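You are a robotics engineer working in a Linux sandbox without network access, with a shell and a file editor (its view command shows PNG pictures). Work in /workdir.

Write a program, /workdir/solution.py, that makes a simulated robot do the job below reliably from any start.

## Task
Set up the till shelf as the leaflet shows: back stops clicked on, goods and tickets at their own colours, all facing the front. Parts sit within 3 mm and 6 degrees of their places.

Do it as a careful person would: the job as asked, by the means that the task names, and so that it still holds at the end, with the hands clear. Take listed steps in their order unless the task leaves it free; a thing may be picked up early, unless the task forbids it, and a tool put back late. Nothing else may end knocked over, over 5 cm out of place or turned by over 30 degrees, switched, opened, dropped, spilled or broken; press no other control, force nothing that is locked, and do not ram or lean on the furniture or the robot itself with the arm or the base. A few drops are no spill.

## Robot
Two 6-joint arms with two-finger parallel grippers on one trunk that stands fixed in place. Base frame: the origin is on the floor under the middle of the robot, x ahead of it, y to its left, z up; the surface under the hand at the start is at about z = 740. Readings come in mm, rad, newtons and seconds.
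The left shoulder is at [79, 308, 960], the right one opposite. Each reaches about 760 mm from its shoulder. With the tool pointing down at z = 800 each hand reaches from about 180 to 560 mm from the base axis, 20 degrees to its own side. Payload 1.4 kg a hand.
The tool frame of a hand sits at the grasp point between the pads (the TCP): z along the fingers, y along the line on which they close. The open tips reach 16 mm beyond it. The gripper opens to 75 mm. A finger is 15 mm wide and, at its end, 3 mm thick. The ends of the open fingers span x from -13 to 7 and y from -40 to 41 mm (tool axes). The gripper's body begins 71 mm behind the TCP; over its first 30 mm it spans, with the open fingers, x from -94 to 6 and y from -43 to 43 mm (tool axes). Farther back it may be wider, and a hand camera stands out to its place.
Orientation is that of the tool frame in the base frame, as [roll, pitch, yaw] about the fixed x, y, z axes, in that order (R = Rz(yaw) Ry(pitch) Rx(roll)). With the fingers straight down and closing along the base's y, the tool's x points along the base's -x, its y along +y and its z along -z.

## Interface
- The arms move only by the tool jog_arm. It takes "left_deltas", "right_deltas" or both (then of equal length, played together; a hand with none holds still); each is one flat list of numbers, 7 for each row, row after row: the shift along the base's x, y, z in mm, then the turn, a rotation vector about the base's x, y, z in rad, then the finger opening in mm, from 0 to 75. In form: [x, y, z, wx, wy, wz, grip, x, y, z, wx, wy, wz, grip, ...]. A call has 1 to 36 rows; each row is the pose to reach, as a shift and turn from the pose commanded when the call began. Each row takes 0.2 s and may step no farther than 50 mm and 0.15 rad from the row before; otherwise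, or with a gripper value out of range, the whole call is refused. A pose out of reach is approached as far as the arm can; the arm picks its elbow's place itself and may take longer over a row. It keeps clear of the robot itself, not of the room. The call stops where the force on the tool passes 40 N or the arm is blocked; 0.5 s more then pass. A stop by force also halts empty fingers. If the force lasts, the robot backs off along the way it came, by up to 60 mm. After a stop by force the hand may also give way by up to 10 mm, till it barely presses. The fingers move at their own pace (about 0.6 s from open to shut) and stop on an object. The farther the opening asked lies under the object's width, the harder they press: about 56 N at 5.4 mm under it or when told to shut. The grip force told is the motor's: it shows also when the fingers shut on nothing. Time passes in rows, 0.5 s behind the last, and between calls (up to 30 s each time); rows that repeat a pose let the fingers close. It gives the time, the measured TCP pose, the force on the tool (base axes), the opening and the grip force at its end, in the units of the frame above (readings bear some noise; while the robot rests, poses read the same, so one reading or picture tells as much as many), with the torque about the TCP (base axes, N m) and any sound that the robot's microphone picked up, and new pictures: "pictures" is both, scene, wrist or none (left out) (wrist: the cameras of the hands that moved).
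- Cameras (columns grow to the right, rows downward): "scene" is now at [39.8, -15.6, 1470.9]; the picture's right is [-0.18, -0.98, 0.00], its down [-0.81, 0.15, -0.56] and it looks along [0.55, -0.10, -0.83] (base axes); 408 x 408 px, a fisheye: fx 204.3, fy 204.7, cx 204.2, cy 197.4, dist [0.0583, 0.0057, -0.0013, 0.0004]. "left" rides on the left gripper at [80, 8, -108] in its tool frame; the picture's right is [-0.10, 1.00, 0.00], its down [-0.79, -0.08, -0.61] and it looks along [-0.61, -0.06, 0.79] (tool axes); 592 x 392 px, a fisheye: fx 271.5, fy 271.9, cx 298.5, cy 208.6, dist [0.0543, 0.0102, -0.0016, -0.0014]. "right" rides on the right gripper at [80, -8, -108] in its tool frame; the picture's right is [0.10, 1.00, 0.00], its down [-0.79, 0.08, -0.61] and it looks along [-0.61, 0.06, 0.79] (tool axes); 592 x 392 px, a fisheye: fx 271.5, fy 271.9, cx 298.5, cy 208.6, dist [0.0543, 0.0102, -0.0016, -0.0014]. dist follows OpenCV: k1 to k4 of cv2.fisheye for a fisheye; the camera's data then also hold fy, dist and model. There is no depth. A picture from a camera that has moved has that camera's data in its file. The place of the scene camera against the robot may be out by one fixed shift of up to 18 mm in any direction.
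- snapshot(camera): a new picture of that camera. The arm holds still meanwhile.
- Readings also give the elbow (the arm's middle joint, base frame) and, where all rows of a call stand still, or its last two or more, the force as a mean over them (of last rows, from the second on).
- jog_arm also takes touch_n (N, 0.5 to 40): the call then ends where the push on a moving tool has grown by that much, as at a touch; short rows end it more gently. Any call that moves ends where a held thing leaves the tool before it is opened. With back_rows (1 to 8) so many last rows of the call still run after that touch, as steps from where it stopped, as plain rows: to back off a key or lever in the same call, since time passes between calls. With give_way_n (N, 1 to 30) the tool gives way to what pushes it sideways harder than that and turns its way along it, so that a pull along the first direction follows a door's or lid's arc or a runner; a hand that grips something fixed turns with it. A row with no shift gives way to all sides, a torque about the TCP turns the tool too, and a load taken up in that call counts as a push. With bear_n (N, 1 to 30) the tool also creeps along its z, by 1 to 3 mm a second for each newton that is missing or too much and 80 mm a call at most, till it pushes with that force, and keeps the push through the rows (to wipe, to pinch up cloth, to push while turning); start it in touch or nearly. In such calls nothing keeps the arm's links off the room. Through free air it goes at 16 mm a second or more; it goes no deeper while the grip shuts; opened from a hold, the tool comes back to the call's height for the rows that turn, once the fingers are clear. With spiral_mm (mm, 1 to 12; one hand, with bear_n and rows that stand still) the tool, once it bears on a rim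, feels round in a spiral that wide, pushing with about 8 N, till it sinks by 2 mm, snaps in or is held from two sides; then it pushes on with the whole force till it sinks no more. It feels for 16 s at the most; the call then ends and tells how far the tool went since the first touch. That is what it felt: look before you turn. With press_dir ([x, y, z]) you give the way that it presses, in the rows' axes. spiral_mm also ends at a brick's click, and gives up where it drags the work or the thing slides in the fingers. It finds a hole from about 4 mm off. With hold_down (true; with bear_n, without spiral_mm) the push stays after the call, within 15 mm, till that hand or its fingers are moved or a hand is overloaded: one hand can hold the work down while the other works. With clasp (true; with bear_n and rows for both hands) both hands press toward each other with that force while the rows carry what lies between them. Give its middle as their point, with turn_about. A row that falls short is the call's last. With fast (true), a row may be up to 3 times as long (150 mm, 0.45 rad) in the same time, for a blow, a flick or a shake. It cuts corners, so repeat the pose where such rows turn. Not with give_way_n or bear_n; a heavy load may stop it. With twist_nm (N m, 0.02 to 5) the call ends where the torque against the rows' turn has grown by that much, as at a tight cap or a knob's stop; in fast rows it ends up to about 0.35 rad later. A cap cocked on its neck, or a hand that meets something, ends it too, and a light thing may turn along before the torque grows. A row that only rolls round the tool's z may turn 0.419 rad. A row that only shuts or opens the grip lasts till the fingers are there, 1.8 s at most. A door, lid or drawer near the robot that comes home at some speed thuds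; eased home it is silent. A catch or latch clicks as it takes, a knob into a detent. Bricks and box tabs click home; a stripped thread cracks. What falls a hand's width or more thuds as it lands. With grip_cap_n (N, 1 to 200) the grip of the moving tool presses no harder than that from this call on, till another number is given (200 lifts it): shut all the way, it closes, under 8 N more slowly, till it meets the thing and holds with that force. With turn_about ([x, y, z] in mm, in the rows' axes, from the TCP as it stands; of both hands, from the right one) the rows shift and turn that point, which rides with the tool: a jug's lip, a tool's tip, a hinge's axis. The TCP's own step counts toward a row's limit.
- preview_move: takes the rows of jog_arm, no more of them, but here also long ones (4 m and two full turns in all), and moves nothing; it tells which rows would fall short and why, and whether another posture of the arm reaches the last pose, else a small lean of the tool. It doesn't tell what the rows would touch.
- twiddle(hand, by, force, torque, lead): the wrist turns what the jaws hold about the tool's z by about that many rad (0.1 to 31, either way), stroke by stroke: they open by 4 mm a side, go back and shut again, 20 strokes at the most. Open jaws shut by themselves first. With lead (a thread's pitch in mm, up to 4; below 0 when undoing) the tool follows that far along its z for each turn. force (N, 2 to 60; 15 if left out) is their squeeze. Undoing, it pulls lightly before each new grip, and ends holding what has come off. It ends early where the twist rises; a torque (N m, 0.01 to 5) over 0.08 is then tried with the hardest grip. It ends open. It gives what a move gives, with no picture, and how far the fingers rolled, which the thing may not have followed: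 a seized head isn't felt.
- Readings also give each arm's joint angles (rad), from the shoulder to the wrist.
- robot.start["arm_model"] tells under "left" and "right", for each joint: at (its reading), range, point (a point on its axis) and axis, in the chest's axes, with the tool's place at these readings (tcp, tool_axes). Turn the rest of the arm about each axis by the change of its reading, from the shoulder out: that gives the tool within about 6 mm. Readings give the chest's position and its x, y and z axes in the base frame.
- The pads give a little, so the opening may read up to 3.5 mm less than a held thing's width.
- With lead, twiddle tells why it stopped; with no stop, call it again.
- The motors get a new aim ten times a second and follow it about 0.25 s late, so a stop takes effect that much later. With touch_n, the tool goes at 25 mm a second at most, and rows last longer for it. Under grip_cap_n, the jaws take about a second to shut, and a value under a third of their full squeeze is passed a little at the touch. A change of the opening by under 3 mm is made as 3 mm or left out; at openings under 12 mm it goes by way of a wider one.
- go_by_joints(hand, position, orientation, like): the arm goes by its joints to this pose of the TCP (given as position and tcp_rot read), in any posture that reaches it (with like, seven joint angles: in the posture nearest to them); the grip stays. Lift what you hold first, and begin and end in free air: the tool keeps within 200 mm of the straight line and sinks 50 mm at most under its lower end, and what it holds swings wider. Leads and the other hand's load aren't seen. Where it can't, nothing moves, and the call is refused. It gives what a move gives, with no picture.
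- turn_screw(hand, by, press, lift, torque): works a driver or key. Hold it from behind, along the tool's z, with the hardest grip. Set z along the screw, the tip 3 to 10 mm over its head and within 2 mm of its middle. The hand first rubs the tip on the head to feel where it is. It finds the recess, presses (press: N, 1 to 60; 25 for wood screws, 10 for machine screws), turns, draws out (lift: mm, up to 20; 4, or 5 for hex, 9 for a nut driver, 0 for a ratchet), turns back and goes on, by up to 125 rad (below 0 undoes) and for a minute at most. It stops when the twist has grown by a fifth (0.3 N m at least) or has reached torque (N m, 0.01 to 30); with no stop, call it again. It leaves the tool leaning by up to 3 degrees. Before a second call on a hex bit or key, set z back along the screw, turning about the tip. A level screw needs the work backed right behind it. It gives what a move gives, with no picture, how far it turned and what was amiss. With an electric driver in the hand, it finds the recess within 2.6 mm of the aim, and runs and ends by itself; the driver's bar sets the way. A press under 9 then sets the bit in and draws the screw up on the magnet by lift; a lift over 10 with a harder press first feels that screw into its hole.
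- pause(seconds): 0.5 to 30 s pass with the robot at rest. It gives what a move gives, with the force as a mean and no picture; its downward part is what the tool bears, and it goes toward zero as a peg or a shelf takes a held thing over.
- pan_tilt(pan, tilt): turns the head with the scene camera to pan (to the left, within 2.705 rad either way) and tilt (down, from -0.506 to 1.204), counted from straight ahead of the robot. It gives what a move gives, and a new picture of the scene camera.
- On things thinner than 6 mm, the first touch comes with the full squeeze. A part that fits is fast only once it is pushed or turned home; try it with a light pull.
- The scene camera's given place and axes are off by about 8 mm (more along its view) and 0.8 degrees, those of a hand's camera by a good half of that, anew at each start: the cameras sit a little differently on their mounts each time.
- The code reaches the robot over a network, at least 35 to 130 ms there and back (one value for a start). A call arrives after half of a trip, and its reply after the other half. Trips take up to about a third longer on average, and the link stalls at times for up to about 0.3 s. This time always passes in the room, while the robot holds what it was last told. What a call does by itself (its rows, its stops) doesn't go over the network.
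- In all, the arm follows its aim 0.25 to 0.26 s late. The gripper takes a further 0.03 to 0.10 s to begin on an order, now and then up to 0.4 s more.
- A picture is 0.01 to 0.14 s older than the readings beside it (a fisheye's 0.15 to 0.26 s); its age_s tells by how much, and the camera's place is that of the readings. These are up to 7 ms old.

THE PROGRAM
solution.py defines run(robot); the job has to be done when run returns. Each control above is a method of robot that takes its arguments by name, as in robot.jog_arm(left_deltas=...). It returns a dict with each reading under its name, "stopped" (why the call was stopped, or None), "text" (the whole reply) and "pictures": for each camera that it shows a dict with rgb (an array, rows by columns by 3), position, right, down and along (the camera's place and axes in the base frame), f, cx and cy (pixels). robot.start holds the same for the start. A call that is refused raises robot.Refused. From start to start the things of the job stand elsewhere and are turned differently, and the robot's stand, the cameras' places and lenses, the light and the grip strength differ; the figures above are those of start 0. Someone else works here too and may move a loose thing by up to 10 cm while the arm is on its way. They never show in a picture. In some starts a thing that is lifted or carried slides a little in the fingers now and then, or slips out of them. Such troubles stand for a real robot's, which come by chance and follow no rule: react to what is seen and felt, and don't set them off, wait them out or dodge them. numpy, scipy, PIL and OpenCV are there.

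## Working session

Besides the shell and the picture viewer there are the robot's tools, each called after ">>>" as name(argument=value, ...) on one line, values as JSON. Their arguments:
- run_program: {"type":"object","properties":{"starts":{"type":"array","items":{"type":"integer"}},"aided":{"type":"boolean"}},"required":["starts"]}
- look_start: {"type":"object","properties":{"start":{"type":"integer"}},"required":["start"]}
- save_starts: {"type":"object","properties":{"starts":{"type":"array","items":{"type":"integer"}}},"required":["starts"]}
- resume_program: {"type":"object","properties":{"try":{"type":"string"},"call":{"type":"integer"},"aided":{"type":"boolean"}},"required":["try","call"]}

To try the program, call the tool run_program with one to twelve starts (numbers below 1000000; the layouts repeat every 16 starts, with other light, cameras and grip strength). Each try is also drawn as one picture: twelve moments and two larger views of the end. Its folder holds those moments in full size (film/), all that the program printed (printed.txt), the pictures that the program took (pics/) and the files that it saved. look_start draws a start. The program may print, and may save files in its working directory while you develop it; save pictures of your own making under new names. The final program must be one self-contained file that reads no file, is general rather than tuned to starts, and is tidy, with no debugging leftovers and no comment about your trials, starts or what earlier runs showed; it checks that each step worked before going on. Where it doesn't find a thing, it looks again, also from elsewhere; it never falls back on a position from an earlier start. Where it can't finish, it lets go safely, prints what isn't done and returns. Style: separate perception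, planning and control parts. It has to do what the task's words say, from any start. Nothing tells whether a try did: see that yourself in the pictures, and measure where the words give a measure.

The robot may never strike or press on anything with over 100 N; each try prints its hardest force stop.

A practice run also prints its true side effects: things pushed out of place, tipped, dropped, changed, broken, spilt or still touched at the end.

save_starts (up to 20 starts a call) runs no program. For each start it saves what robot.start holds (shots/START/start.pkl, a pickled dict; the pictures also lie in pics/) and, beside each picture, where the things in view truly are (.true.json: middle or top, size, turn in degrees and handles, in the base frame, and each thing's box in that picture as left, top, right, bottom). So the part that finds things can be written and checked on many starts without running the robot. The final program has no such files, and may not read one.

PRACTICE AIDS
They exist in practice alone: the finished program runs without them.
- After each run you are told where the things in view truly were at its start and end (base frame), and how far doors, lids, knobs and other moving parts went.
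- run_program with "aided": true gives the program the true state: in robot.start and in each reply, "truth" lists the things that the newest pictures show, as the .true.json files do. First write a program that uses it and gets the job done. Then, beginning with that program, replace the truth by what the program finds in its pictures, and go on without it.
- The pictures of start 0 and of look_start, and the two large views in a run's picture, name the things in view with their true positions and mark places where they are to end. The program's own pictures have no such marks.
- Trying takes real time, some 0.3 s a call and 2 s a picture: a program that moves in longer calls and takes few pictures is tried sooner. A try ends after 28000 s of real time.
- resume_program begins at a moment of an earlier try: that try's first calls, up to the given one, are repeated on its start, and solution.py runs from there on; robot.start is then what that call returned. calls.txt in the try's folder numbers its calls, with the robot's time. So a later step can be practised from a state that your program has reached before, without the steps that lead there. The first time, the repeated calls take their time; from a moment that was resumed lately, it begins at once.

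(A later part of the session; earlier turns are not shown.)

```bash
cd /workdir && cat src/g_job.py
```

```text
# ======================================================================================
# The job
# ======================================================================================

GATE_HOVER, GATE_EXCESS = 5.0, 4.0
PROBES = ((0, 0), (0, 0), (-1, 0), (1, 0), (0, 1), (0, -1))
CLICK_FORCES = (17, 21, 24, 27)
HEAD_POSES = ((0.2, 0.95), (0.55, 0.95), (-0.25, 0.95))
SWEEP_POINTS = ((560, -330), (560, -80), (560, 150), (560, 380), (500, 620))
ROUNDS, TRIES_EACH_ROUND = 2, 4


def weighting(axes, leeway, way=None):
    """Weighs a twist by the leeway in a part's axes. With a way down, the miss counts where that way ends."""
    weights = np.kron(np.eye(2), axes[:3, :3].T)
    if way is not None:
        weights[:2, 2] += weights[:2, :3] @ (way + UP)
    return weights / np.reshape(leeway, (6, 1))


class Job:
    def __init__(self, robot):
        self.robot = robot
        self.arms = {side: Arm(robot, side) for side in SIGN}
        self.models = [arm.model for arm in self.arms.values()]
        self.bench, self.steps, self.goals, self.upset = None, [], [], False

    # ---- getting about

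    def room(self, arm):
        return Room([thing for thing in self.bench.things if thing is not arm.load], arm.model)

    def go(self, arm, joints):
        for other in self.arms.values():
            if other is not arm:
                self.park(other)
        self.route(arm, joints)

    def route(self, arm, joints):
        vias = plan_route(arm.model, self.room(arm), arm.joints, joints, arm.balls())
        log('route', arm, vias)  # dev
        if vias is None:
            raise Setback('there is no clear route')
        arm.travel(vias)

    def park(self, arm):
        if not arm.parked:
            self.route(arm, PARKED[arm.side])
            arm.parked = True

    def withdraw(self, arm):
        """Takes the open hand straight away from what is between its fingers."""
        _, away = way_out(arm.model, self.room(arm), arm.tool(), round(arm.asked_opening))
        arm.slide([shifted(arm.tool(), STANDOFF * unit(UP - arm.tool()[:3, 2])) if away is None else away])

    def favourite(self):
        return next((arm.model for arm in self.arms.values() if not arm.parked), None)

    # ---- looking

    def look(self, arm, focus=None):
        return self.bench.look(arm, arm.picture(), focus)

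    def look_down(self, arm, point, focus=None, swing=0.0):
        self.go(arm, vantage(arm.model, point, swing=swing))
        return self.look(arm, focus)

    def scene_picture(self, pan, tilt):
        self.robot.pan_tilt(pan=pan, tilt=tilt)
        self.robot.pause(seconds=0.5)
        return Picture(self.robot.snapshot(camera='scene')['pictures']['scene'])

    def survey(self):
        """Looks over the desk with the scene camera till the shelf and all parts are found."""
        for head in HEAD_POSES:
            if self.bench and not self.bench.missing(self.goals):
                break
            picture = self.scene_picture(*head)
            if self.bench is None:
                place, score = find_shelf(picture)
                if score < 0.45:
                    continue
                self.bench = Bench(picture, place)
                self.steps = leaflet(self.bench.shelf.place)
                self.goals = sum(self.steps, [])
            self.bench.search(self.bench.scene_view(picture), self.bench.missing(self.goals))
        log('survey', self)  # dev

    def calibrate(self, arm):
        for swing in (0.0, 0.2, -0.2):
            if not arm.model.calibrated:
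                self.look_down(arm, self.bench.shelf.place[:3, 3], swing=swing)
        if not arm.model.calibrated:
            raise Setback(f'the {arm.side} camera does not find the shelf')

    def spare_parts(self, kinds):
        placed = [goal.part for goal in self.goals]
        return [part for part in self.bench.parts if part.kind in kinds and part not in placed]

    def sweep(self, kind):
        """Looks over the desk with the hand cameras till a part of this kind is found."""
        for x, y in SWEEP_POINTS:
            if not self.spare_parts([kind]):
                arm = self.arms['left' if y > 0 else 'right']
                self.calibrate(arm)
                self.bench.search(self.look_down(arm, np.array([x, y, DESK_Z])), [kind])

    def lose(self, part):
        self.bench.forget(part)
        for goal in self.goals:
            if goal.part is part:
                goal.part = None

    # ---- taking a part

    def choose(self, goal):
        """The part for a goal, with an eye on the goals that draw on the same parts."""
        if goal.part:
            return goal.part
        self.sweep(goal.kind)
        parts = self.spare_parts([goal.kind])
        if not parts:
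            raise Setback(f'no {goal.kind.name} is to be found')
        if len(parts) == 1:
            return parts[0]
        kinds = [other.kind for step in self.steps if goal in step for other in step]
        pending = [other for other in self.goals if other.kind in kinds and not other.part and other is not goal]
        return choose_part(self.models, self.bench.things, self.spare_parts(kinds), [goal] + pending)[1]

    def approach(self, part, goal):
        """Brings a hand close to a part, with the part in sight."""
        seen = False
        for _ in range(6):
            transfer = plan_transfer(self.models, self.bench.things, part, goal, self.favourite())
            if transfer is None:
                raise Setback(f'the {part.name} cannot be brought there')
            log('plan', transfer)  # dev
            arm = self.arms[transfer.arm.side]
            if not arm.model.calibrated:
                self.calibrate(arm)
                continue
            if seen and distance_between(arm.tool(), transfer.standoff) < 45:
                return arm, transfer
            arm.asked_opening = part.kind.opening
            self.go(arm, arm.model.reach(transfer.standoff)[0])
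            seen = self.look(arm, part).shows(part)
            if not seen and not self.look_down(arm, part.place[:3, 3], part).shows(part):
                self.lose(part)
                raise Setback(f'the {part.name} is not where it was')
        raise Setback(f'the {part.name} cannot be approached')

    def pick(self, arm, transfer):
        part = transfer.part
        weights = weighting(part.place, (2, 2, 2, 2 * DEG, 5 * DEG, 2 * DEG))
        arm.slide([transfer.standoff] * (distance_between(arm.tool(), transfer.standoff) > 15)
                  + [part.place @ transfer.grasp])
        self.look(arm, part)
        if distance_between(arm.tool(), part.place @ transfer.grasp) > 35:
            raise Setback(f'the {part.name} has been moved')
        arm.settle(part.place @ transfer.grasp, (0, 0, 0), weights, 4)
        arm.take(part)
        for goal in self.goals:
            if goal.part is part:
                goal.part = None
                return self.lift(arm, goal)
        arm.slide([shifted(arm.tool(), LIFT * UP)])

    # ---- setting a part down

    def lift(self, arm, goal):
        """Takes the held part straight up out of a goal."""
        arm.weight = arm.load.kind.weight
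        rise = goal.hover[2] - goal.offset_of(arm.load)[2]
        if rise > 5:
            arm.slide([shifted(arm.tool(), rise * UP)])

    def line_up(self, arm, passage, leeway):
        """Brings the held part to where a plunge takes it through a passage."""
        way = arm.plunge_way(passage[:3, 3])
        weights = weighting(passage, np.insert(leeway, 2, 3.0), way)
        for attempt in range(4):
            tool = shifted(passage, -GATE_HOVER * way) @ inverse(arm.grip)
            if distance_between(arm.tool(), tool) > 14 and attempt == 0:
                arm.slide([tool])
            if not arm.settle(tool, arm.grip[:3, 3], weights) and attempt > 0:
                return
            self.look(arm)

    def pass_gate(self, arm, goal, gate):
        part, through = arm.load, gate.offset[2] - gate.depth
        for probe in PROBES:
            if not can_place(arm.model, self.room(arm), goal, arm.grip):
                raise Setback(f'the {part.name} has slid too far in the fingers')
            self.line_up(arm, goal.at(gate.offset + np.r_[gate.leeway[:2] * probe, 0]), gate.leeway)
            log('offset', 'lined', goal, part)  # dev
            arm.plunge(part.place[:3, 3], goal.offset_of(part)[2] - through + GATE_EXCESS)
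            log('offset', 'plunged', goal, part)  # dev
            self.look(arm)
            log('offset', 'seen', goal, part)  # dev
            if goal.offset_of(part)[2] < through:
                return
        raise Setback(f'the {part.name} does not go in')

    def seat(self, arm, goal):
        """Brings a part that is through its gates to the bottom, and pushes it home."""
        part = arm.load
        if goal.offset_of(part)[2] > 1.5:
            arm.slide([goal.at((0, 0, -0.5)) @ inverse(arm.grip)], 6)
        if goal.clicks:
            for force in CLICK_FORCES:
                arm.press(force)
                if arm.heard_click:
                    return
            raise Setback(f'the {part.name} does not click on')
        arm.press(goal.push)
        self.look(arm)
        log('offset', 'seated', goal, part)  # dev
        if goal in self.goals and not goal.met_by(part, foot=True):
            raise Setback(f'the {part.name} does not sit right')

    def lower(self, arm, goal):
        """Takes the held part to a goal and down into it."""
        for tries_left in (2, 1, 0):
            try:
                self.go(arm, arm.model.reach(goal.at(goal.hover) @ inverse(arm.grip))[0])
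                self.look(arm)
                for gate in goal.gates:
                    self.pass_gate(arm, goal, gate)
                return self.seat(arm, goal) if goal.push else None
            except Setback as setback:
                log('RETRY', setback)  # dev
                if not arm.holds():
                    raise
                if goal.clicks and arm.heard_click:
                    return
                self.lift(arm, goal)
                if not tries_left:
                    raise setback

    def put(self, arm, goal):
        part = arm.load
        self.lower(arm, goal)
        arm.let_go(part.kind.release)
        goal.part, goal.done = part, goal.clicks
        part.expect(SPREAD_RELEASED, goal.settled(part))
        part.place = part.anchor
        self.withdraw(arm)
        seen = self.look(arm, part).shows(part)
        log('offset', 'left', goal, part)  # dev
        if goal not in self.goals and part.kind.stands:
            return part.expect(SPREAD_STANDING)
        if goal in self.goals and not goal.done and not (seen and goal.met_by(part)):
            seen = self.look_down(arm, part.place[:3, 3], part).shows(part)
            log('offset', 'again', goal, part)  # dev
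            if not (seen and goal.met_by(part)):
                raise Setback(f'the {part.name} has not stayed in its place')
        part.expect(SPREAD_SLOTTED, part.place)
        goal.done = True

    # ---- the whole

    def recover(self):
        """Frees the hands, takes them out of the way, and looks for what has been lost."""
        for arm in self.arms.values():
            if arm.holds():
                self.put(arm, plan_rest(arm.model, self.bench.things, arm.load, arm.grip))
            elif arm.load:
                self.lose(arm.load)
                arm.let_go(arm.load.kind.opening)
            elif self.room(arm).clearance([arm.tool()], arm.balls())[0] < 20:
                self.withdraw(arm)
        if self.bench.missing(self.goals):
            for arm in self.arms.values():
                self.park(arm)
            self.survey()

    def attempt(self, name, step, *arguments):
        """Does a step, after making good the last setback. Tells whether that went well."""
        try:
            if self.upset:
                self.recover()
            self.upset = False
            step(*arguments)
        except (Setback, self.robot.Refused) as setback:
            log('SETBACK', setback)  # dev
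            print(f'{name}: {setback}')
            self.upset = True
        return not self.upset

    def carry(self, goal):
        arm, transfer = self.approach(self.choose(goal), goal)
        self.pick(arm, transfer)
        self.put(arm, transfer.goal)

    def clear_hands(self):
        for arm in self.arms.values():
            self.park(arm)

    def do(self):
        for arm in self.arms.values():
            arm.jump(PARKED[arm.side])
            arm.parked = True
        self.survey()
        if self.bench is None:
            return print('Nothing is done: the shelf was not found.')
        for step in self.steps:
            for _, goal, _ in itertools.product(range(ROUNDS), step, range(TRIES_EACH_ROUND)):
                if skipped(goal): continue  # dev
                if not goal.done:
                    self.attempt(goal.name, self.carry, goal)
        any(self.attempt('at the end', self.clear_hands) for _ in range(3))
        undone = [goal.name for goal in self.goals if not goal.done]
        undone = [goal.name for goal in self.goals if not goal.done and not skipped(goal)]  # dev
        print('Not done: ' + ', '.join(undone) if undone else 'The shelf is set up.')


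def run(robot):
    Job(robot).do()
```

```bash
cd /workdir && cat src/f_control.py
```

```text
# ======================================================================================
# Control: soft joints with friction
# ======================================================================================

STIFFNESS = np.array([80.0, 80.0, 80.0, 10.0, 10.0, 10.0]) * 1000
# By how much a joint's aim leads it: to bear the arm, at rest, and on top of that while it slides.
SAG = np.array([0.0, -3.8, -3.0, -1.2, 0.0, 0.0]) / 1000
REST_LEAD = SAG + np.array([2.0, 0.0, 0.0, 0.0, 4.0, 4.0]) / 1000
FRICTION = np.array([7.0, 1.6, 9.8, 12.3, 14.0, 13.0]) / 1000
FRICTION_BY_LEVER = np.array([0.0, 0.051, 0.022, 0.045, 0.0, 0.0]) / 1000
# A pulse of two rows moves a joint once its lead is so many times the friction.
PULSE_THRESHOLD = np.array([1.7, 1.41, 1.28, 1.14, 1.17, 1.12])
PULSE_GAIN = np.array([0.6, 1.1, 1.05, 0.78, 0.62, 0.61])
PULSE_SCATTER = np.array([2.2, 6.5, 5.0, 3.0, 1.6, 1.7]) / 1000
KICK, LIGHT_TOUCH = 0.018, 1.0
JOINTS = np.arange(6)
JOINT_SETS = [list(chosen) for size in range(1, 7) for chosen in itertools.combinations(JOINTS, size)]
# Paces in mm for each row.
TRAVEL_PACE, NEAR_PACE, CREEP_PACE, PACE_CHANGE = 42.0, 16.0, 3.0, 11.0


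class Setback(Exception):
    """A step did not work."""


def rows_along(arm, joints, paces):
    """Joint angles for each row along a line through these, speeding up and slowing down gently."""
    tools = [arm.tool(angles) for angles in joints]
    lengths = np.maximum([distance_between(a, b) for a, b in zip(tools, tools[1:])],
                         np.maximum(200 * np.abs(np.diff(joints, axis=0)).max(1), 1e-3))
    marks = np.r_[0, np.cumsum(lengths)]
    gone = np.linspace(0, marks[-1], int(marks[-1] / 2) + 3)
    limit = np.array(paces, float)[np.clip(np.searchsorted(marks, gone) - 1, 0, len(paces) - 1)]
    headings = unit(np.diff(np.array(tools)[:, :3, 3], axis=0))
    straightness = np.r_[-1, np.sum(headings[1:] * headings[:-1], 1), -1]
    for mark, share in zip(marks, (0.5 + straightness / 2) ** 2):
        corner = np.argmin(np.abs(gone - mark))
        limit[corner] = min(limit[corner], CREEP_PACE + share * TRAVEL_PACE)
    limit = np.sqrt((limit ** 2 + 2 * PACE_CHANGE * np.abs(gone[:, None] - gone)).min(1))
    times = np.r_[0, np.cumsum(2 * np.diff(gone) / (limit[1:] + limit[:-1]))]
    gone = np.interp(np.linspace(0, times[-1], int(np.ceil(times[-1])) + 1), times, gone)
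    return np.array([np.interp(gone, marks, column) for column in np.transpose(joints)]).T


class Arm:
    """Moves one arm by aims for its joints that make up for their friction and for the load."""

    def __init__(self, robot, side):
        self.robot, self.side = robot, side
        picture = Picture(robot.start['pictures'][side])
        self.model = ArmModel(side, measure_mount(picture, side, robot.start[side + '_opening']))
        self.sliding_trim, self.pulse_trim = np.zeros((2, 6)), np.zeros((2, 6))
        self.joints = self.command = self.load = self.grip = self.first_grip = None
        self.asked_opening, self.held_opening, self.weight = 75.0, 0.0, 0.0
        self.parked = self.heard_click = False
        self._read(robot.start)

    def _read(self, reply):
        sign = SIGN[self.side]
        self.read_tool = pose(reply[self.side + '_position'],
                              Rotation.from_euler('xyz', reply[self.side + '_tcp_rot']).as_matrix())
        angles = np.delete(reply[self.side + '_joint angles'], 2) - [0, 0, 0, 0, np.pi / 2, 0]
        joints = (angles * [-sign, 1, 1, 1, sign, -sign] + joints_for(self.side, self.read_tool, np.inf)[0]) / 2
        if self.joints is not None:
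            self.model.wander(joints - self.joints)
        self.joints, self.opening = joints, reply[self.side + '_opening']
        self.heard_click |= bool(re.search('heard:.*(snap|click)', reply['text']))
        if self.load:
            self.load.place = self.tool() @ self.grip

    def tool(self):
        return self.model.tool(self.joints)

    def balls(self):
        return loaded_balls(self.load.kind, self.grip) if self.load else hand_balls(round(self.asked_opening))

    def picture(self):
        return Picture(self.robot.snapshot(camera=self.side)['pictures'][self.side])

    def jump(self, joints):
        """Lets the robot take the arm to a posture through free air."""
        tool, sign = tool_at(self.side, joints), SIGN[self.side]
        like = np.insert(joints * [-sign, 1, 1, 1, sign, -sign] + [0, 0, 0, 0, np.pi / 2, 0], 2, 0)
        self._read(self.robot.go_by_joints(hand=self.side, position=tool[:3, 3].tolist(), like=like.tolist(),
                                           orientation=Rotation.from_matrix(tool[:3, :3]).as_euler('xyz').tolist()))
        self.command = tool

    def _send(self, aims, **options):
        self.parked = False
        for first in range(0, len(aims), 36):
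            tools = [tool_at(self.side, aim) for aim in aims[first:first + 36]]
            rows = [[*difference(tool, self.command), self.asked_opening] for tool in tools]
            steps = np.diff(np.vstack([np.zeros(7), rows]), axis=0)
            if np.linalg.norm(steps[:, :3], axis=1).max() > 49 or np.linalg.norm(steps[:, 3:6], axis=1).max() > 0.147:
                options['fast'] = True
            reply = self.robot.jog_arm(**{self.side + '_deltas': np.ravel(rows).tolist()}, **options)
            self._read(reply)
            self.command = self.read_tool if reply['stopped'] or 'now the measured' in reply['text'] else tools[-1]
            log('send', self, aims, reply)  # dev
            if reply['stopped']:
                raise Setback(f'the {self.side} arm was stopped: {reply["stopped"]}')
            if self.load and not self.holds():
                raise Setback(f'the {self.load.name} has slipped out of the fingers')

    def _bearing(self, joints, upward):
        """The lead that gives an upward force at the held part."""
        if not upward:
            return np.zeros(6)
        point = apply(self.model.tool(joints) @ self.grip, self.load.model.centre)
        return upward * self.model.rates(joints, point)[2] / STIFFNESS

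    def _friction(self, joints):
        """The lead that each joint's friction takes up. It grows with the hand's lever about the joint."""
        tool, points, axes = linkage(self.side, joints)
        return FRICTION + FRICTION_BY_LEVER * np.abs(np.cross(axes, (tool[:3, 3] + points[5]) / 2 - points)[:, 2])

    def _sliding(self, joints, heading):
        """The aim that keeps the joints sliding, each in its heading of -1, 0 or 1, through this posture."""
        lead = SAG + heading * self._friction(joints) + self.sliding_trim[(heading > 0).astype(int), JOINTS]
        return joints + np.where(heading == 0, REST_LEAD, lead) + self._bearing(joints, self.weight)

    def _rest(self, joints):
        return self._sliding(joints, np.zeros(6))

    def follow(self, vias, paces):
        """Goes along straight lines in joint space through the vias."""
        joints = rows_along(self.model, [self.joints] + list(vias), paces)
        aims, heading, held = [], np.zeros(6, int), joints[0]
        for index in range(1, len(joints)):
            ahead = joints[min(index + 1, len(joints) - 1)] - held
            moving = np.abs(ahead) > 0.003
            heading = np.where(moving, np.sign(ahead), heading).astype(int)
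            held = np.where(moving, joints[index], held)
            aims.append(self._sliding(joints[index], heading))
        self._send(aims + [aims[-1], self._rest(joints[-1])])
        log('follow', self, joints, heading)  # dev
        slid = np.abs(joints[-1] - joints[max(len(joints) - 5, 0)]) > 0.015
        return np.where(slid, heading, 0), joints[-1] - self.joints

    def travel(self, vias):
        """Goes through free air, and learns from how far the joints fell short."""
        heading, short = self.follow(vias, [TRAVEL_PACE] * len(vias))
        self.sliding_trim[(heading > 0).astype(int), JOINTS] += 0.15 * np.clip(short, -0.015, 0.015) * (heading != 0)

    def slide(self, tools, pace=NEAR_PACE):
        """Moves the tool along straight lines through these poses."""
        vias, start = [], self.tool()
        for end in tools:
            shares = np.linspace(0, 1, int(distance_between(end, start) / 12) + 2)[1:]
            vias += [self.model.exactly(nudged(start, share * difference(end, start))) for share in shares]
            start = end
        self.follow(vias, [pace] * len(vias))

    def pulse(self, change, learn=True):
        """Moves joints by small angles with a short push, which their friction makes stick."""
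        before, way = self.joints, (change > 0).astype(int)
        lead = SAG + np.sign(change) * PULSE_THRESHOLD * self._friction(before) + self.pulse_trim[way, JOINTS]
        lead = np.where(change == 0, REST_LEAD, lead + change / PULSE_GAIN)
        aim = before + lead + self._bearing(before, self.weight)
        self._send([aim, aim, self._rest(before + change)], fast=True)
        log('pulse', self, change, self.joints - before, lead)  # dev
        if learn:
            short = np.clip((before + change - self.joints) / PULSE_GAIN, -0.01, 0.01)
            self.pulse_trim[way, JOINTS] += 0.3 * short * (change != 0)

    def miss(self, target, point, weights):
        """The weighted twist that is left to bring the tool to the target, at a point that rides with it."""
        twist = difference(target @ pose(point), self.tool() @ pose(point))
        return weights @ twist

    def settle(self, target, point, weights, tries=6, learn=True):
        """Pulses the joints that help most till the weighted miss is under one. Tells whether anything moved."""
        for attempt in range(tries):
            miss = self.miss(target, point, weights)
            log('settle', self, miss)  # dev
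            if np.abs(miss).max() < 1:
                return attempt > 0
            rates = weights @ self.model.rates(self.joints, apply(self.tool(), point))
            sway, options = np.sum(rates ** 2, 0), []
            for chosen in JOINT_SETS:
                columns, change = rates[:, chosen], np.zeros(6)
                change[chosen] = np.linalg.solve(columns.T @ columns + np.diag(0.04 * sway[chosen]), columns.T @ miss)
                scatter = sway[chosen] @ (PULSE_SCATTER[chosen] ** 2 + 0.04 * change[chosen] ** 2)
                options.append((np.sum((miss - rates @ change) ** 2) + 0.5 * scatter, change))
            self.pulse(min(options, key=lambda option: option[0])[1], learn)
        return True

    def plunge_way(self, point):
        """The shift of a point for each mm that the shoulder alone lowers it."""
        rates = self.model.rates(self.joints, point)[:3, 1]
        return rates / -rates[2]

    def plunge(self, point, depth):
        """Lowers a point by the shoulder alone, so that it goes a known way."""
        shoulder_only = np.eye(6)[1] * np.sign(depth)
        end = self.joints + shoulder_only * abs(depth / self.model.rates(self.joints, point)[2, 1])
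        aim = self._sliding(end, shoulder_only)
        before = self.joints  # dev
        self._send([aim + KICK * shoulder_only, aim, aim], fast=True)
        log('pulse', self, end - before, self.joints - before, aim - before)  # dev

    def press(self, force):
        """Pushes the held part straight down on what it rests on, then eases off to a light touch."""
        self.weight = 0.0
        pushes = list(np.linspace(0, force, int(force / 5) + 2)[1:])
        leads = [self._bearing(self.joints, -push) for push in pushes + [force] + pushes[-2::-2] + [LIGHT_TOUCH]]
        friction = self._friction(self.joints)
        aims = [self.joints + SAG + lead + np.clip(lead, -friction, friction) for lead in leads]
        self._send(aims[:-1] + [self.joints + SAG + leads[-1]])

    def set_opening(self, opening, **options):
        """Moves the fingers while the arm stays where it is."""
        self.asked_opening = float(opening)
        rows = [0, 0, 0, 0, 0, 0, self.asked_opening]
        reply = self.robot.jog_arm(**{self.side + '_deltas': rows}, **options)
        self._read(reply)
        log('grip', self, reply)  # dev

    def take(self, part):
        """Closes the fingers on a part, which lines it up with them."""
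        kind = part.kind
        self.set_opening(0, grip_cap_n=kind.squeeze)
        if not max(kind.width - 4.5, 1.0) < self.opening < kind.width + 2.5:
            self.set_opening(kind.opening)
            raise Setback(f'the fingers missed the {part.name}')
        hold, closing = inverse(self.tool()) @ part.place @ pose(kind.hold), np.array([0, 1, 0])
        hold[1, 3] = 0
        across = hold[:3, 1] if len(kind.yaws) == 1 else unit(np.cross(hold[:3, 2], np.cross(closing, hold[:3, 2])))
        hold[:3, :3] = turn(np.cross(across, closing)) @ hold[:3, :3]
        self.grip = self.first_grip = hold @ pose(-kind.hold)
        self.load, self.weight, self.held_opening, self.heard_click = part, kind.weight, self.opening, False

    def holds(self):
        return self.load is not None and self.opening > max(self.held_opening - 4, 1.0)

    def let_go(self, opening):
        self.load, self.weight = None, 0.0
        self.set_opening(opening)
```

```bash
cd /workdir && cat src/e_planning.py src/b_models2.py
```

```text
# ======================================================================================
# Planning: grasps and routes
# ======================================================================================

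STAND = Model([Solid(block((-150, 178), (-480, 480), (DESK_Z, 905)), DARK)])
HAND_BALLS = np.vstack([np.c_[grid([-78, -44, -10], [-31, 0, 31], [-87]), np.full(9, 19)],
                        [(-44, 0, -125, 38), (-44, 0, -166, 44), (15, 0, -120, 16), (45, 0, -120, 18),
                         (80, 0, -108, 26), (92, 0, -124, 26)]])
STANDOFF, LIFT, TRAVEL_MARGIN = 62.0, 30.0, 18.0
PARKED = {side: joints_for(side, pose((110, 510 * sign, 1030), tool_axes(76 * DEG * sign)))[0]
          for side, sign in SIGN.items()}


@functools.lru_cache(maxsize=None)
def hand_balls(opening):
    """The hand as balls (x, y, z, radius) in the tool's frame."""
    return np.vstack([skin(Model([Solid(shape, DARK) for shape in finger_shapes(opening)])), HAND_BALLS])


def loaded_balls(kind, grip):
    return np.vstack([hand_balls(kind.width), np.c_[apply(grip, kind.skin[:, :3]), kind.skin[:, 3]]])


class Room:
    """The desk, the robot's stand and the things on the desk, as obstacles."""

    def __init__(self, things, arm):
        self.obstacles = [(thing.model, inverse(thing.place)) for thing in things]
        self.obstacles.append((STAND, pose(-arm.errors[6:])))

    def clearance(self, tools, balls):
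        """For each pose of the tool, the least gap around the balls, up to 30 mm."""
        tools = np.array(tools)
        centres = balls[:, :3] @ tools[:, :3, :3].transpose(0, 2, 1) + tools[:, None, :3, 3]
        radii = np.broadcast_to(balls[:, 3], centres.shape[:2])
        gaps = np.minimum(centres[..., 2] - DESK_Z - radii, 30)
        corners = block(*np.c_[centres.min((0, 1)) - 75, centres.max((0, 1)) + 75])
        for model, to_model in self.obstacles:
            low, high, around = model.low.min(0), model.high.max(0), apply(to_model, corners)
            if np.all(around.min(0) < high) and np.all(around.max(0) > low):
                local = apply(to_model, centres)
                boxed = np.linalg.norm(np.maximum(np.maximum(low - local, local - high), 0), axis=2) - radii
                near = boxed <= np.maximum(gaps.min(1, keepdims=True), 0)
                if near.any():
                    gaps[near] = np.minimum(gaps[near], model.distance(local[near]) - radii[near])
        return gaps.min(1)


def tightness(gap):
    return np.inf if gap < -0.8 else max(10 - gap, 0) ** 2 / 4 + 10 * max(0.5 - gap, 0)


def way_out(arm, room, tool, opening):
    """The cost and the end of the best straight way on which the open hand leaves a pose, or comes to it."""
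    best = np.inf, None
    for preference, share in enumerate((0.65, 1.0, 0.2)):
        back = unit((1 - share) * UP - share * tool[:3, 2])
        tools = [shifted(tool, back * length) for length in np.linspace(0, STANDOFF, 6)]
        if arm.reach(tools[-1])[1] >= 0:
            gaps = room.clearance(tools, hand_balls(opening))
            cost = tightness(gaps.min()) + tightness(gaps[2:].min()) + preference
            if cost < best[0]:
                best = cost, tools[-1]
            if cost < preference + 1:
                break
    return best


class Transfer:
    """One way to bring a part to a goal: the arm, the tool's pose on the part, and where it comes from."""

    def __init__(self, arm, part, goal, grasp, standoff, cost):
        self.arm, self.part, self.goal, self.grasp, self.standoff, self.cost = arm, part, goal, grasp, standoff, cost


def plan_direct(arm, things, part, goal):
    """The best transfer by this arm with one grasp, or None."""
    kind, best = part.kind, None
    others = [thing for thing in things if thing is not part]
    before, after = Room(things, arm), Room(others + [Thing(kind.name, kind.model, goal.place)], arm)
    options = []
    for yaw, tilt in itertools.product(kind.yaws, kind.tilts):
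        grasp = pose(kind.hold, tool_axes(yaw, tilt)) @ pose(-kind.pad)
        ends = [part.place @ grasp, shifted(part.place @ grasp, LIFT * UP), goal.place @ grasp,
                goal.at(goal.hover) @ grasp]
        spare = min(arm.reach(tool)[1] for tool in ends)
        if spare >= 0 and not (goal.clicks and tilt > 46 * DEG):
            cost = (abs(tilt - 22 * DEG) / (5 * DEG) + (max(tilt - 38 * DEG, 0) / (5 * DEG)) ** 2
                    + abs(yaw) / (10 * DEG) + max(25 - spare, 0) ** 2 / 100)
            options.append((cost, grasp))
    for cost, grasp in sorted(options, key=lambda option: option[0]):
        if best and cost >= best.cost:
            break
        taking, standoff = way_out(arm, before, part.place @ grasp, kind.opening)
        if taking < np.inf:
            cost += taking + way_out(arm, after, goal.place @ grasp, kind.release)[0]
            if cost < (best.cost if best else np.inf):
                best = Transfer(arm, part, goal, grasp, standoff, cost)
    return best


def resting_spots(things, part):
    """Free spots on the near part of the desk, the nearest to the part first."""
    spots = grid(np.arange(330, 500, 40.0), np.arange(-480, 721, 40.0), [DESK_Z + 10])
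    for thing in things:
        if thing is not part:
            spots = spots[thing.model.distance(apply(inverse(thing.place), spots)) > part.model.radius + 20]
    return spots[np.argsort(np.linalg.norm(spots - part.place[:3, 3], axis=1)), :2]


def cheapest(transfers):
    return min(filter(None, transfers), key=lambda transfer: transfer.cost, default=None)


def plan_transfer(arms, things, part, goal, favourite=None):
    """A transfer to the goal, or to a spot on the desk from which the goal can be reached, or None."""
    def best_of(things, part, goal):
        transfers = list(filter(None, (plan_direct(arm, things, part, goal) for arm in arms)))
        for transfer in transfers:
            transfer.cost += 6 * (favourite is not None and transfer.arm is not favourite)
        return cheapest(transfers)

    direct = best_of(things, part, goal)
    if direct:
        return direct
    relays, others = [], [thing for thing in things if thing is not part]
    spots = resting_spots(things, part)
    for spot in spots[np.argsort(np.linalg.norm(spots - (part.place[:2, 3] + goal.place[:2, 3]) / 2, axis=1))]:
        rest = resting_goal(part.kind, *spot, yaw_of(goal.place))
        rested = Part(part.kind, rest.place, None)
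        second = best_of(others + [rested], rested, goal)
        first = second and best_of(things, part, rest)
        if first:
            first.cost += second.cost + 40
            relays.append(first)
            if len(relays) == 6:
                break
    return cheapest(relays)


def choose_part(arms, things, parts, goals, limit=np.inf):
    """The least cost, if under the limit, of filling these goals in turn, and the part for the first of them."""
    if not goals:
        return 0.0, None
    goal, options, chosen = goals[0], [], None
    for part in parts:
        if part.kind is goal.kind:
            transfer = plan_transfer(arms, things, part, goal)
            options.append((transfer.cost if transfer else 500 + 100 * len(goals), part))
    for cost, part in sorted(options, key=lambda option: option[0]) or [(0.0, None)]:
        if cost < limit:
            after = [thing for thing in things if thing is not part] + [Thing(goal.name, goal.kind.model, goal.place)]
            cost += choose_part(arms, after, [other for other in parts if other is not part], goals[1:], limit - cost)[0]
            if cost < limit:
                limit, chosen = cost, part
    return (limit, chosen) if chosen or not options else (np.inf, None)


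def can_place(arm, room, goal, grip):
    """Whether the arm reaches a goal with a part as it holds it, with room for the hand."""
    tool = goal.place @ inverse(grip)
    return arm.reach(tool)[1] > -7 and room.clearance([tool], hand_balls(goal.kind.width))[0] > -2.5


def plan_rest(arm, things, part, grip):
    """A place where a held part can be set aside."""
    if not part.kind.stands:
        return rack_goal(part.kind, part.home)
    room = Room([thing for thing in things if thing is not part], arm)
    rests = [resting_goal(part.kind, *spot, yaw * DEG) for spot in resting_spots(things, part) for yaw in (0, -25, 25)]
    return next((rest for rest in rests if can_place(arm, room, rest, grip)
                 and arm.reach(rest.at(rest.hover) @ inverse(grip))[1] > 5), rests[0])


def sampled(arm, vias, spacing=14.0):
    """Poses of the tool along straight lines in joint space, and the way gone up to each."""
    tools = [arm.tool(vias[0])]
    for start, end in zip(vias, vias[1:]):
        count = int(max(distance_between(arm.tool(end), tools[-1]), 250 * np.abs(end - start).max()) / spacing) + 1
        tools += [arm.tool(joints) for joints in np.linspace(start, end, count + 1)[1:]]
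    return tools, np.r_[0, np.cumsum(np.linalg.norm(np.diff(np.array(tools)[:, :3, 3], axis=0), axis=1))]


def plan_route(arm, room, start, end, balls):
    """The vias in joint space of a short route that keeps clear of all things, or None."""
    first, last = arm.tool(start), arm.tool(end)
    first_gap, last_gap = room.clearance([first, last], balls)

    def shortfall(vias):
        tools, gone = sampled(arm, [start] + vias + [end])
        needed = np.minimum(first_gap - 1 + 0.25 * np.maximum(gone - 25, 0),
                            last_gap - 1 + 0.25 * np.maximum(gone[-1] - gone - 25, 0))
        return max((np.minimum(needed, TRAVEL_MARGIN) - room.clearance(tools, balls)).max(), 0)

    def raised(tool, rise, back=0.0):
        inward = unit((shoulder(arm.side) - tool[:3, 3]) * [1, 1, 0])
        return [arm.reach(shifted(tool, rise * UP + back * inward))[0]] if rise or back else []

    def length(vias):
        return np.linalg.norm(np.diff([arm.tool(joints)[:3, 3] for joints in [start] + vias + [end]], axis=0),
                              axis=1).sum() + 25 * len(vias)

    lowest = min((tool[2, :3] @ balls[:, :3].T + tool[2, 3] - balls[:, 3]).min() for tool in (first, last))
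    routes = [[]]
    for height in min(first[2, 3], last[2, 3]) - lowest + DESK_Z + np.array([70, 110, 150, 185, 230]):
        rises = [max(height - tool[2, 3], 0) for tool in (first, last)]
        for out, into in itertools.product((0, 1, 2), repeat=2):
            routes.append(raised(first, rises[0] * (out > 0), 70 * (out == 2))
                          + raised(last, rises[1] * (into > 0), 70 * (into == 2)))
    best, best_shortfall = None, np.inf
    for vias in sorted({np.array(vias).tobytes(): vias for vias in routes}.values(), key=length):
        lacking = shortfall(vias)
        if lacking < best_shortfall:
            best, best_shortfall = vias, lacking
        if lacking == 0:
            return vias + [end]
    chance = np.random.default_rng(0)
    best = list(np.linspace(start, end, 5)[1:-1]) if len(best) < 2 else best
    for _ in range(150):
        vias = [np.clip(via + chance.normal(0, chance.choice([0, 0.05, 0.15]), 6), JOINT_LOW + [0, 0, 0.15, 0, 0, 0],
                        JOINT_HIGH) for via in best]
        lacking = shortfall(vias)
        if lacking < best_shortfall:
            best, best_shortfall = vias, lacking
        if best_shortfall < 1:
            break
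    return best + [end] if best_shortfall < 6 else None


def vantage(arm, point, height=225.0, swing=0.0):
    """Joint readings from which the hand camera looks down on a point."""
    away = point - shoulder(arm.side)
    yaw = np.arctan2(away[1], away[0]) + swing
    position = np.r_[point[:2] - 120 * np.array([np.cos(yaw), np.sin(yaw)]), DESK_Z + height]
    return arm.reach(pose(position, tool_axes(yaw, 15 * DEG)))[0]
# ======================================================================================
# The leaflet: what goes where, in which order, and how each part is handled
# ======================================================================================

SHIFT_ALLOWED, TURN_ALLOWED = 3.0, 6 * DEG


class Kind:
    """A kind of part. The fingers close along its y, with a point of their pads at the point where it is held.
    The openings are those for taking it and for letting it go."""

    def __init__(self, name, model, hold, width, openings, squeeze, weight, yaws=(0,), tilts=(10, 86),
                 pad=(0.7, 0, 8), stands=True):
        self.name, self.model, self.skin, self.stands = name, model, skin(model), stands
        self.hold, self.pad = np.array(hold, float), np.array(pad, float)
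        self.width, (self.opening, self.release), self.squeeze = width, openings, squeeze
        self.weight, self.yaws, self.tilts = weight, np.array(yaws) * DEG, np.arange(*tilts, 5) * DEG


CAP_YAWS = (0, -12, 12, -24, 24, -36, 36)
DIVIDER_KIND = Kind('divider', DIVIDER, (-22, 0, 41), 3.0, (26, 18), 200, 0.25, stands=False)
STOP_KIND = Kind('back stop', BACK_STOP, (-10, 0, 62), 39.8, (62, 44), 200, 0.15)
GOODS_KINDS = {
    BLUE: Kind('blue box', GOODS[BLUE], (17.1, 0, 108), 49.8, (72, 62), 22, 0.3),
    GREEN: Kind('green bottle', GOODS[GREEN], (0, 0, 115), 23.9, (54, 40), 45, 1.0, CAP_YAWS),
    PINK: Kind('pink bottle', GOODS[PINK], (0, 0, 111), 28.1, (58, 44), 45, 1.0, CAP_YAWS),
}
TICKET_KINDS = {colour: Kind(COLOUR_NAMES[colour] + ' ticket', TICKETS[colour], (3.5, 0, 28), 48.0, (64, 60), 35, 0.0,
                             tilts=(38, 54), pad=(-5.4, 0, 16), stands=False) for colour in (BLUE, GREEN, PINK)}


class Gate:
    """A narrow spot on a part's way down: its offset from the place, the leeway in x, y, roll, pitch and yaw,
    and how far the part has to sink to be through."""

    def __init__(self, offset, leeway, depth=1.5):
        self.offset, self.depth = np.array(offset, float), depth
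        self.leeway = np.array(leeway) * [1, 1, DEG, DEG, DEG]


class Goal:
    """A place for a part, with the offset from which it is lowered through its gates and the push that seats it."""

    def __init__(self, name, kind, place, hover, gates, push=3.0, clicks=False):
        self.name, self.kind, self.place, self.hover = name, kind, place, np.array(hover, float)
        self.gates, self.push, self.clicks = gates, push, clicks
        self.part, self.done = None, False

    def at(self, offset):
        return self.place @ pose(offset)

    def offset_of(self, part, point=(0, 0, 0)):
        """The twist by which a point of a part is off, in the goal's axes."""
        return difference(inverse(self.place) @ part.place @ pose(point), pose(point))

    def met_by(self, part, foot=False):
        """Whether the part's middle, or its foot, and its turn are as near to the place as the task asks."""
        offset = self.offset_of(part, (0, 0, 0) if foot else part.model.centre)
        return norm(offset[:3]) < SHIFT_ALLOWED and norm(offset[3:]) < TURN_ALLOWED

    def settled(self, part):
        """Where a part that is let go here comes to stand."""
        offset = self.offset_of(part)
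        return self.place @ upright(offset[0], offset[1], 0, offset[5])


def goods_goal(shelf, colour, row):
    """Two goods share the room between the back stop and the comb evenly."""
    kind, depth = GOODS_KINDS[colour], 2 * GOODS[colour].high[0, 0]
    back = PEG_X[colour] - STOP_SOCKET_X + STOP_FRONT_X
    gap = (back + COMB_X - 2 * depth) / 3
    x = back - gap - depth / 2 - (row == 'front') * (gap + depth)
    outward = {PINK: 1, BLUE: 0, GREEN: -1}[colour]
    gates = [Gate((-5, 2 * outward, 55), (2.5, 1.5 if outward else 0.9, 1.2, 2, 2.5 if outward else 1.5))]
    if outward:
        gates.append(Gate((-4, -0.7 * outward, WALL_TOP_Z - FLOOR_Z), (2.5, 0.8, 1.2, 2, 2.5)))
    if row == 'front':
        gates.append(Gate((0.7, 0, COMB_TOP_Z - FLOOR_Z), (1.0, 2, 1.5, 1, 2.5)))
    gates.append(Gate((0, 0, 0), (0.9, 1.5, 1.5, 1, 2.5), -1.2))
    return Goal(f'{row} {kind.name}', kind, shelf @ pose((x, LANE_Y[colour], FLOOR_Z)), (-16, 7 * outward, 76), gates)


def leaflet(shelf):
    """The leaflet's steps, each as a list of goals."""
    dividers = [Goal(f'{side} divider', DIVIDER_KIND, shelf @ pose((0, y, FLOOR_Z)), (0, 0, 34),
                     [Gate((0, 0, LIP_TOP_Z - FLOOR_Z), (0.7, 0.8, 1.8, 1.6, 0.5))], 4.0)
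                for side, y in (('right', DIVIDER_Y[1]), ('left', DIVIDER_Y[0]))]
    stops = [Goal(f'back stop of the {COLOUR_NAMES[colour]} lane', STOP_KIND,
                  shelf @ pose((PEG_X[colour] - STOP_SOCKET_X, LANE_Y[colour], FLOOR_Z)), (0, 0, 68),
                  [Gate((0, 0, PEG_HEIGHT), (0.6, 0.6, 1.2, 1.2, 1.5))], clicks=True)
             for colour in (GREEN, BLUE, PINK)]
    rear, front = ([goods_goal(shelf, colour, row) for colour in GOODS_KINDS] for row in ('rear', 'front'))
    tickets = [Goal(kind.name, kind, shelf @ pose((POCKET_X, LANE_Y[colour], POCKET_FLOOR_Z)), (-8, 0, 28),
                    [Gate((-0.5, 0, POCKET_TOP_Z - POCKET_FLOOR_Z), (0.9, 0.8, 1.4, 2, 1.4), 5.4)], 0.0)
               for colour, kind in TICKET_KINDS.items()]
    return [dividers, stops, rear, front, tickets]


def resting_goal(kind, x, y, yaw):
    """A spot on the desk where a part is set down to be taken anew."""
    return Goal('desk', kind, upright(x, y, DESK_Z, yaw), (0, 0, 22),
                [Gate((0, 0, 0), (6, 6, 1.2, 1.2, 6), -1.2)], 2.0)


def rack_goal(kind, slot):
    """A slot of a rack, where a part is put back."""
    return Goal('rack', kind, slot, (0, 0, 34), [Gate((0, 0, 20), (1, 0.8, 1.8, 1.6, 0.7), 12)], 0.0)
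```

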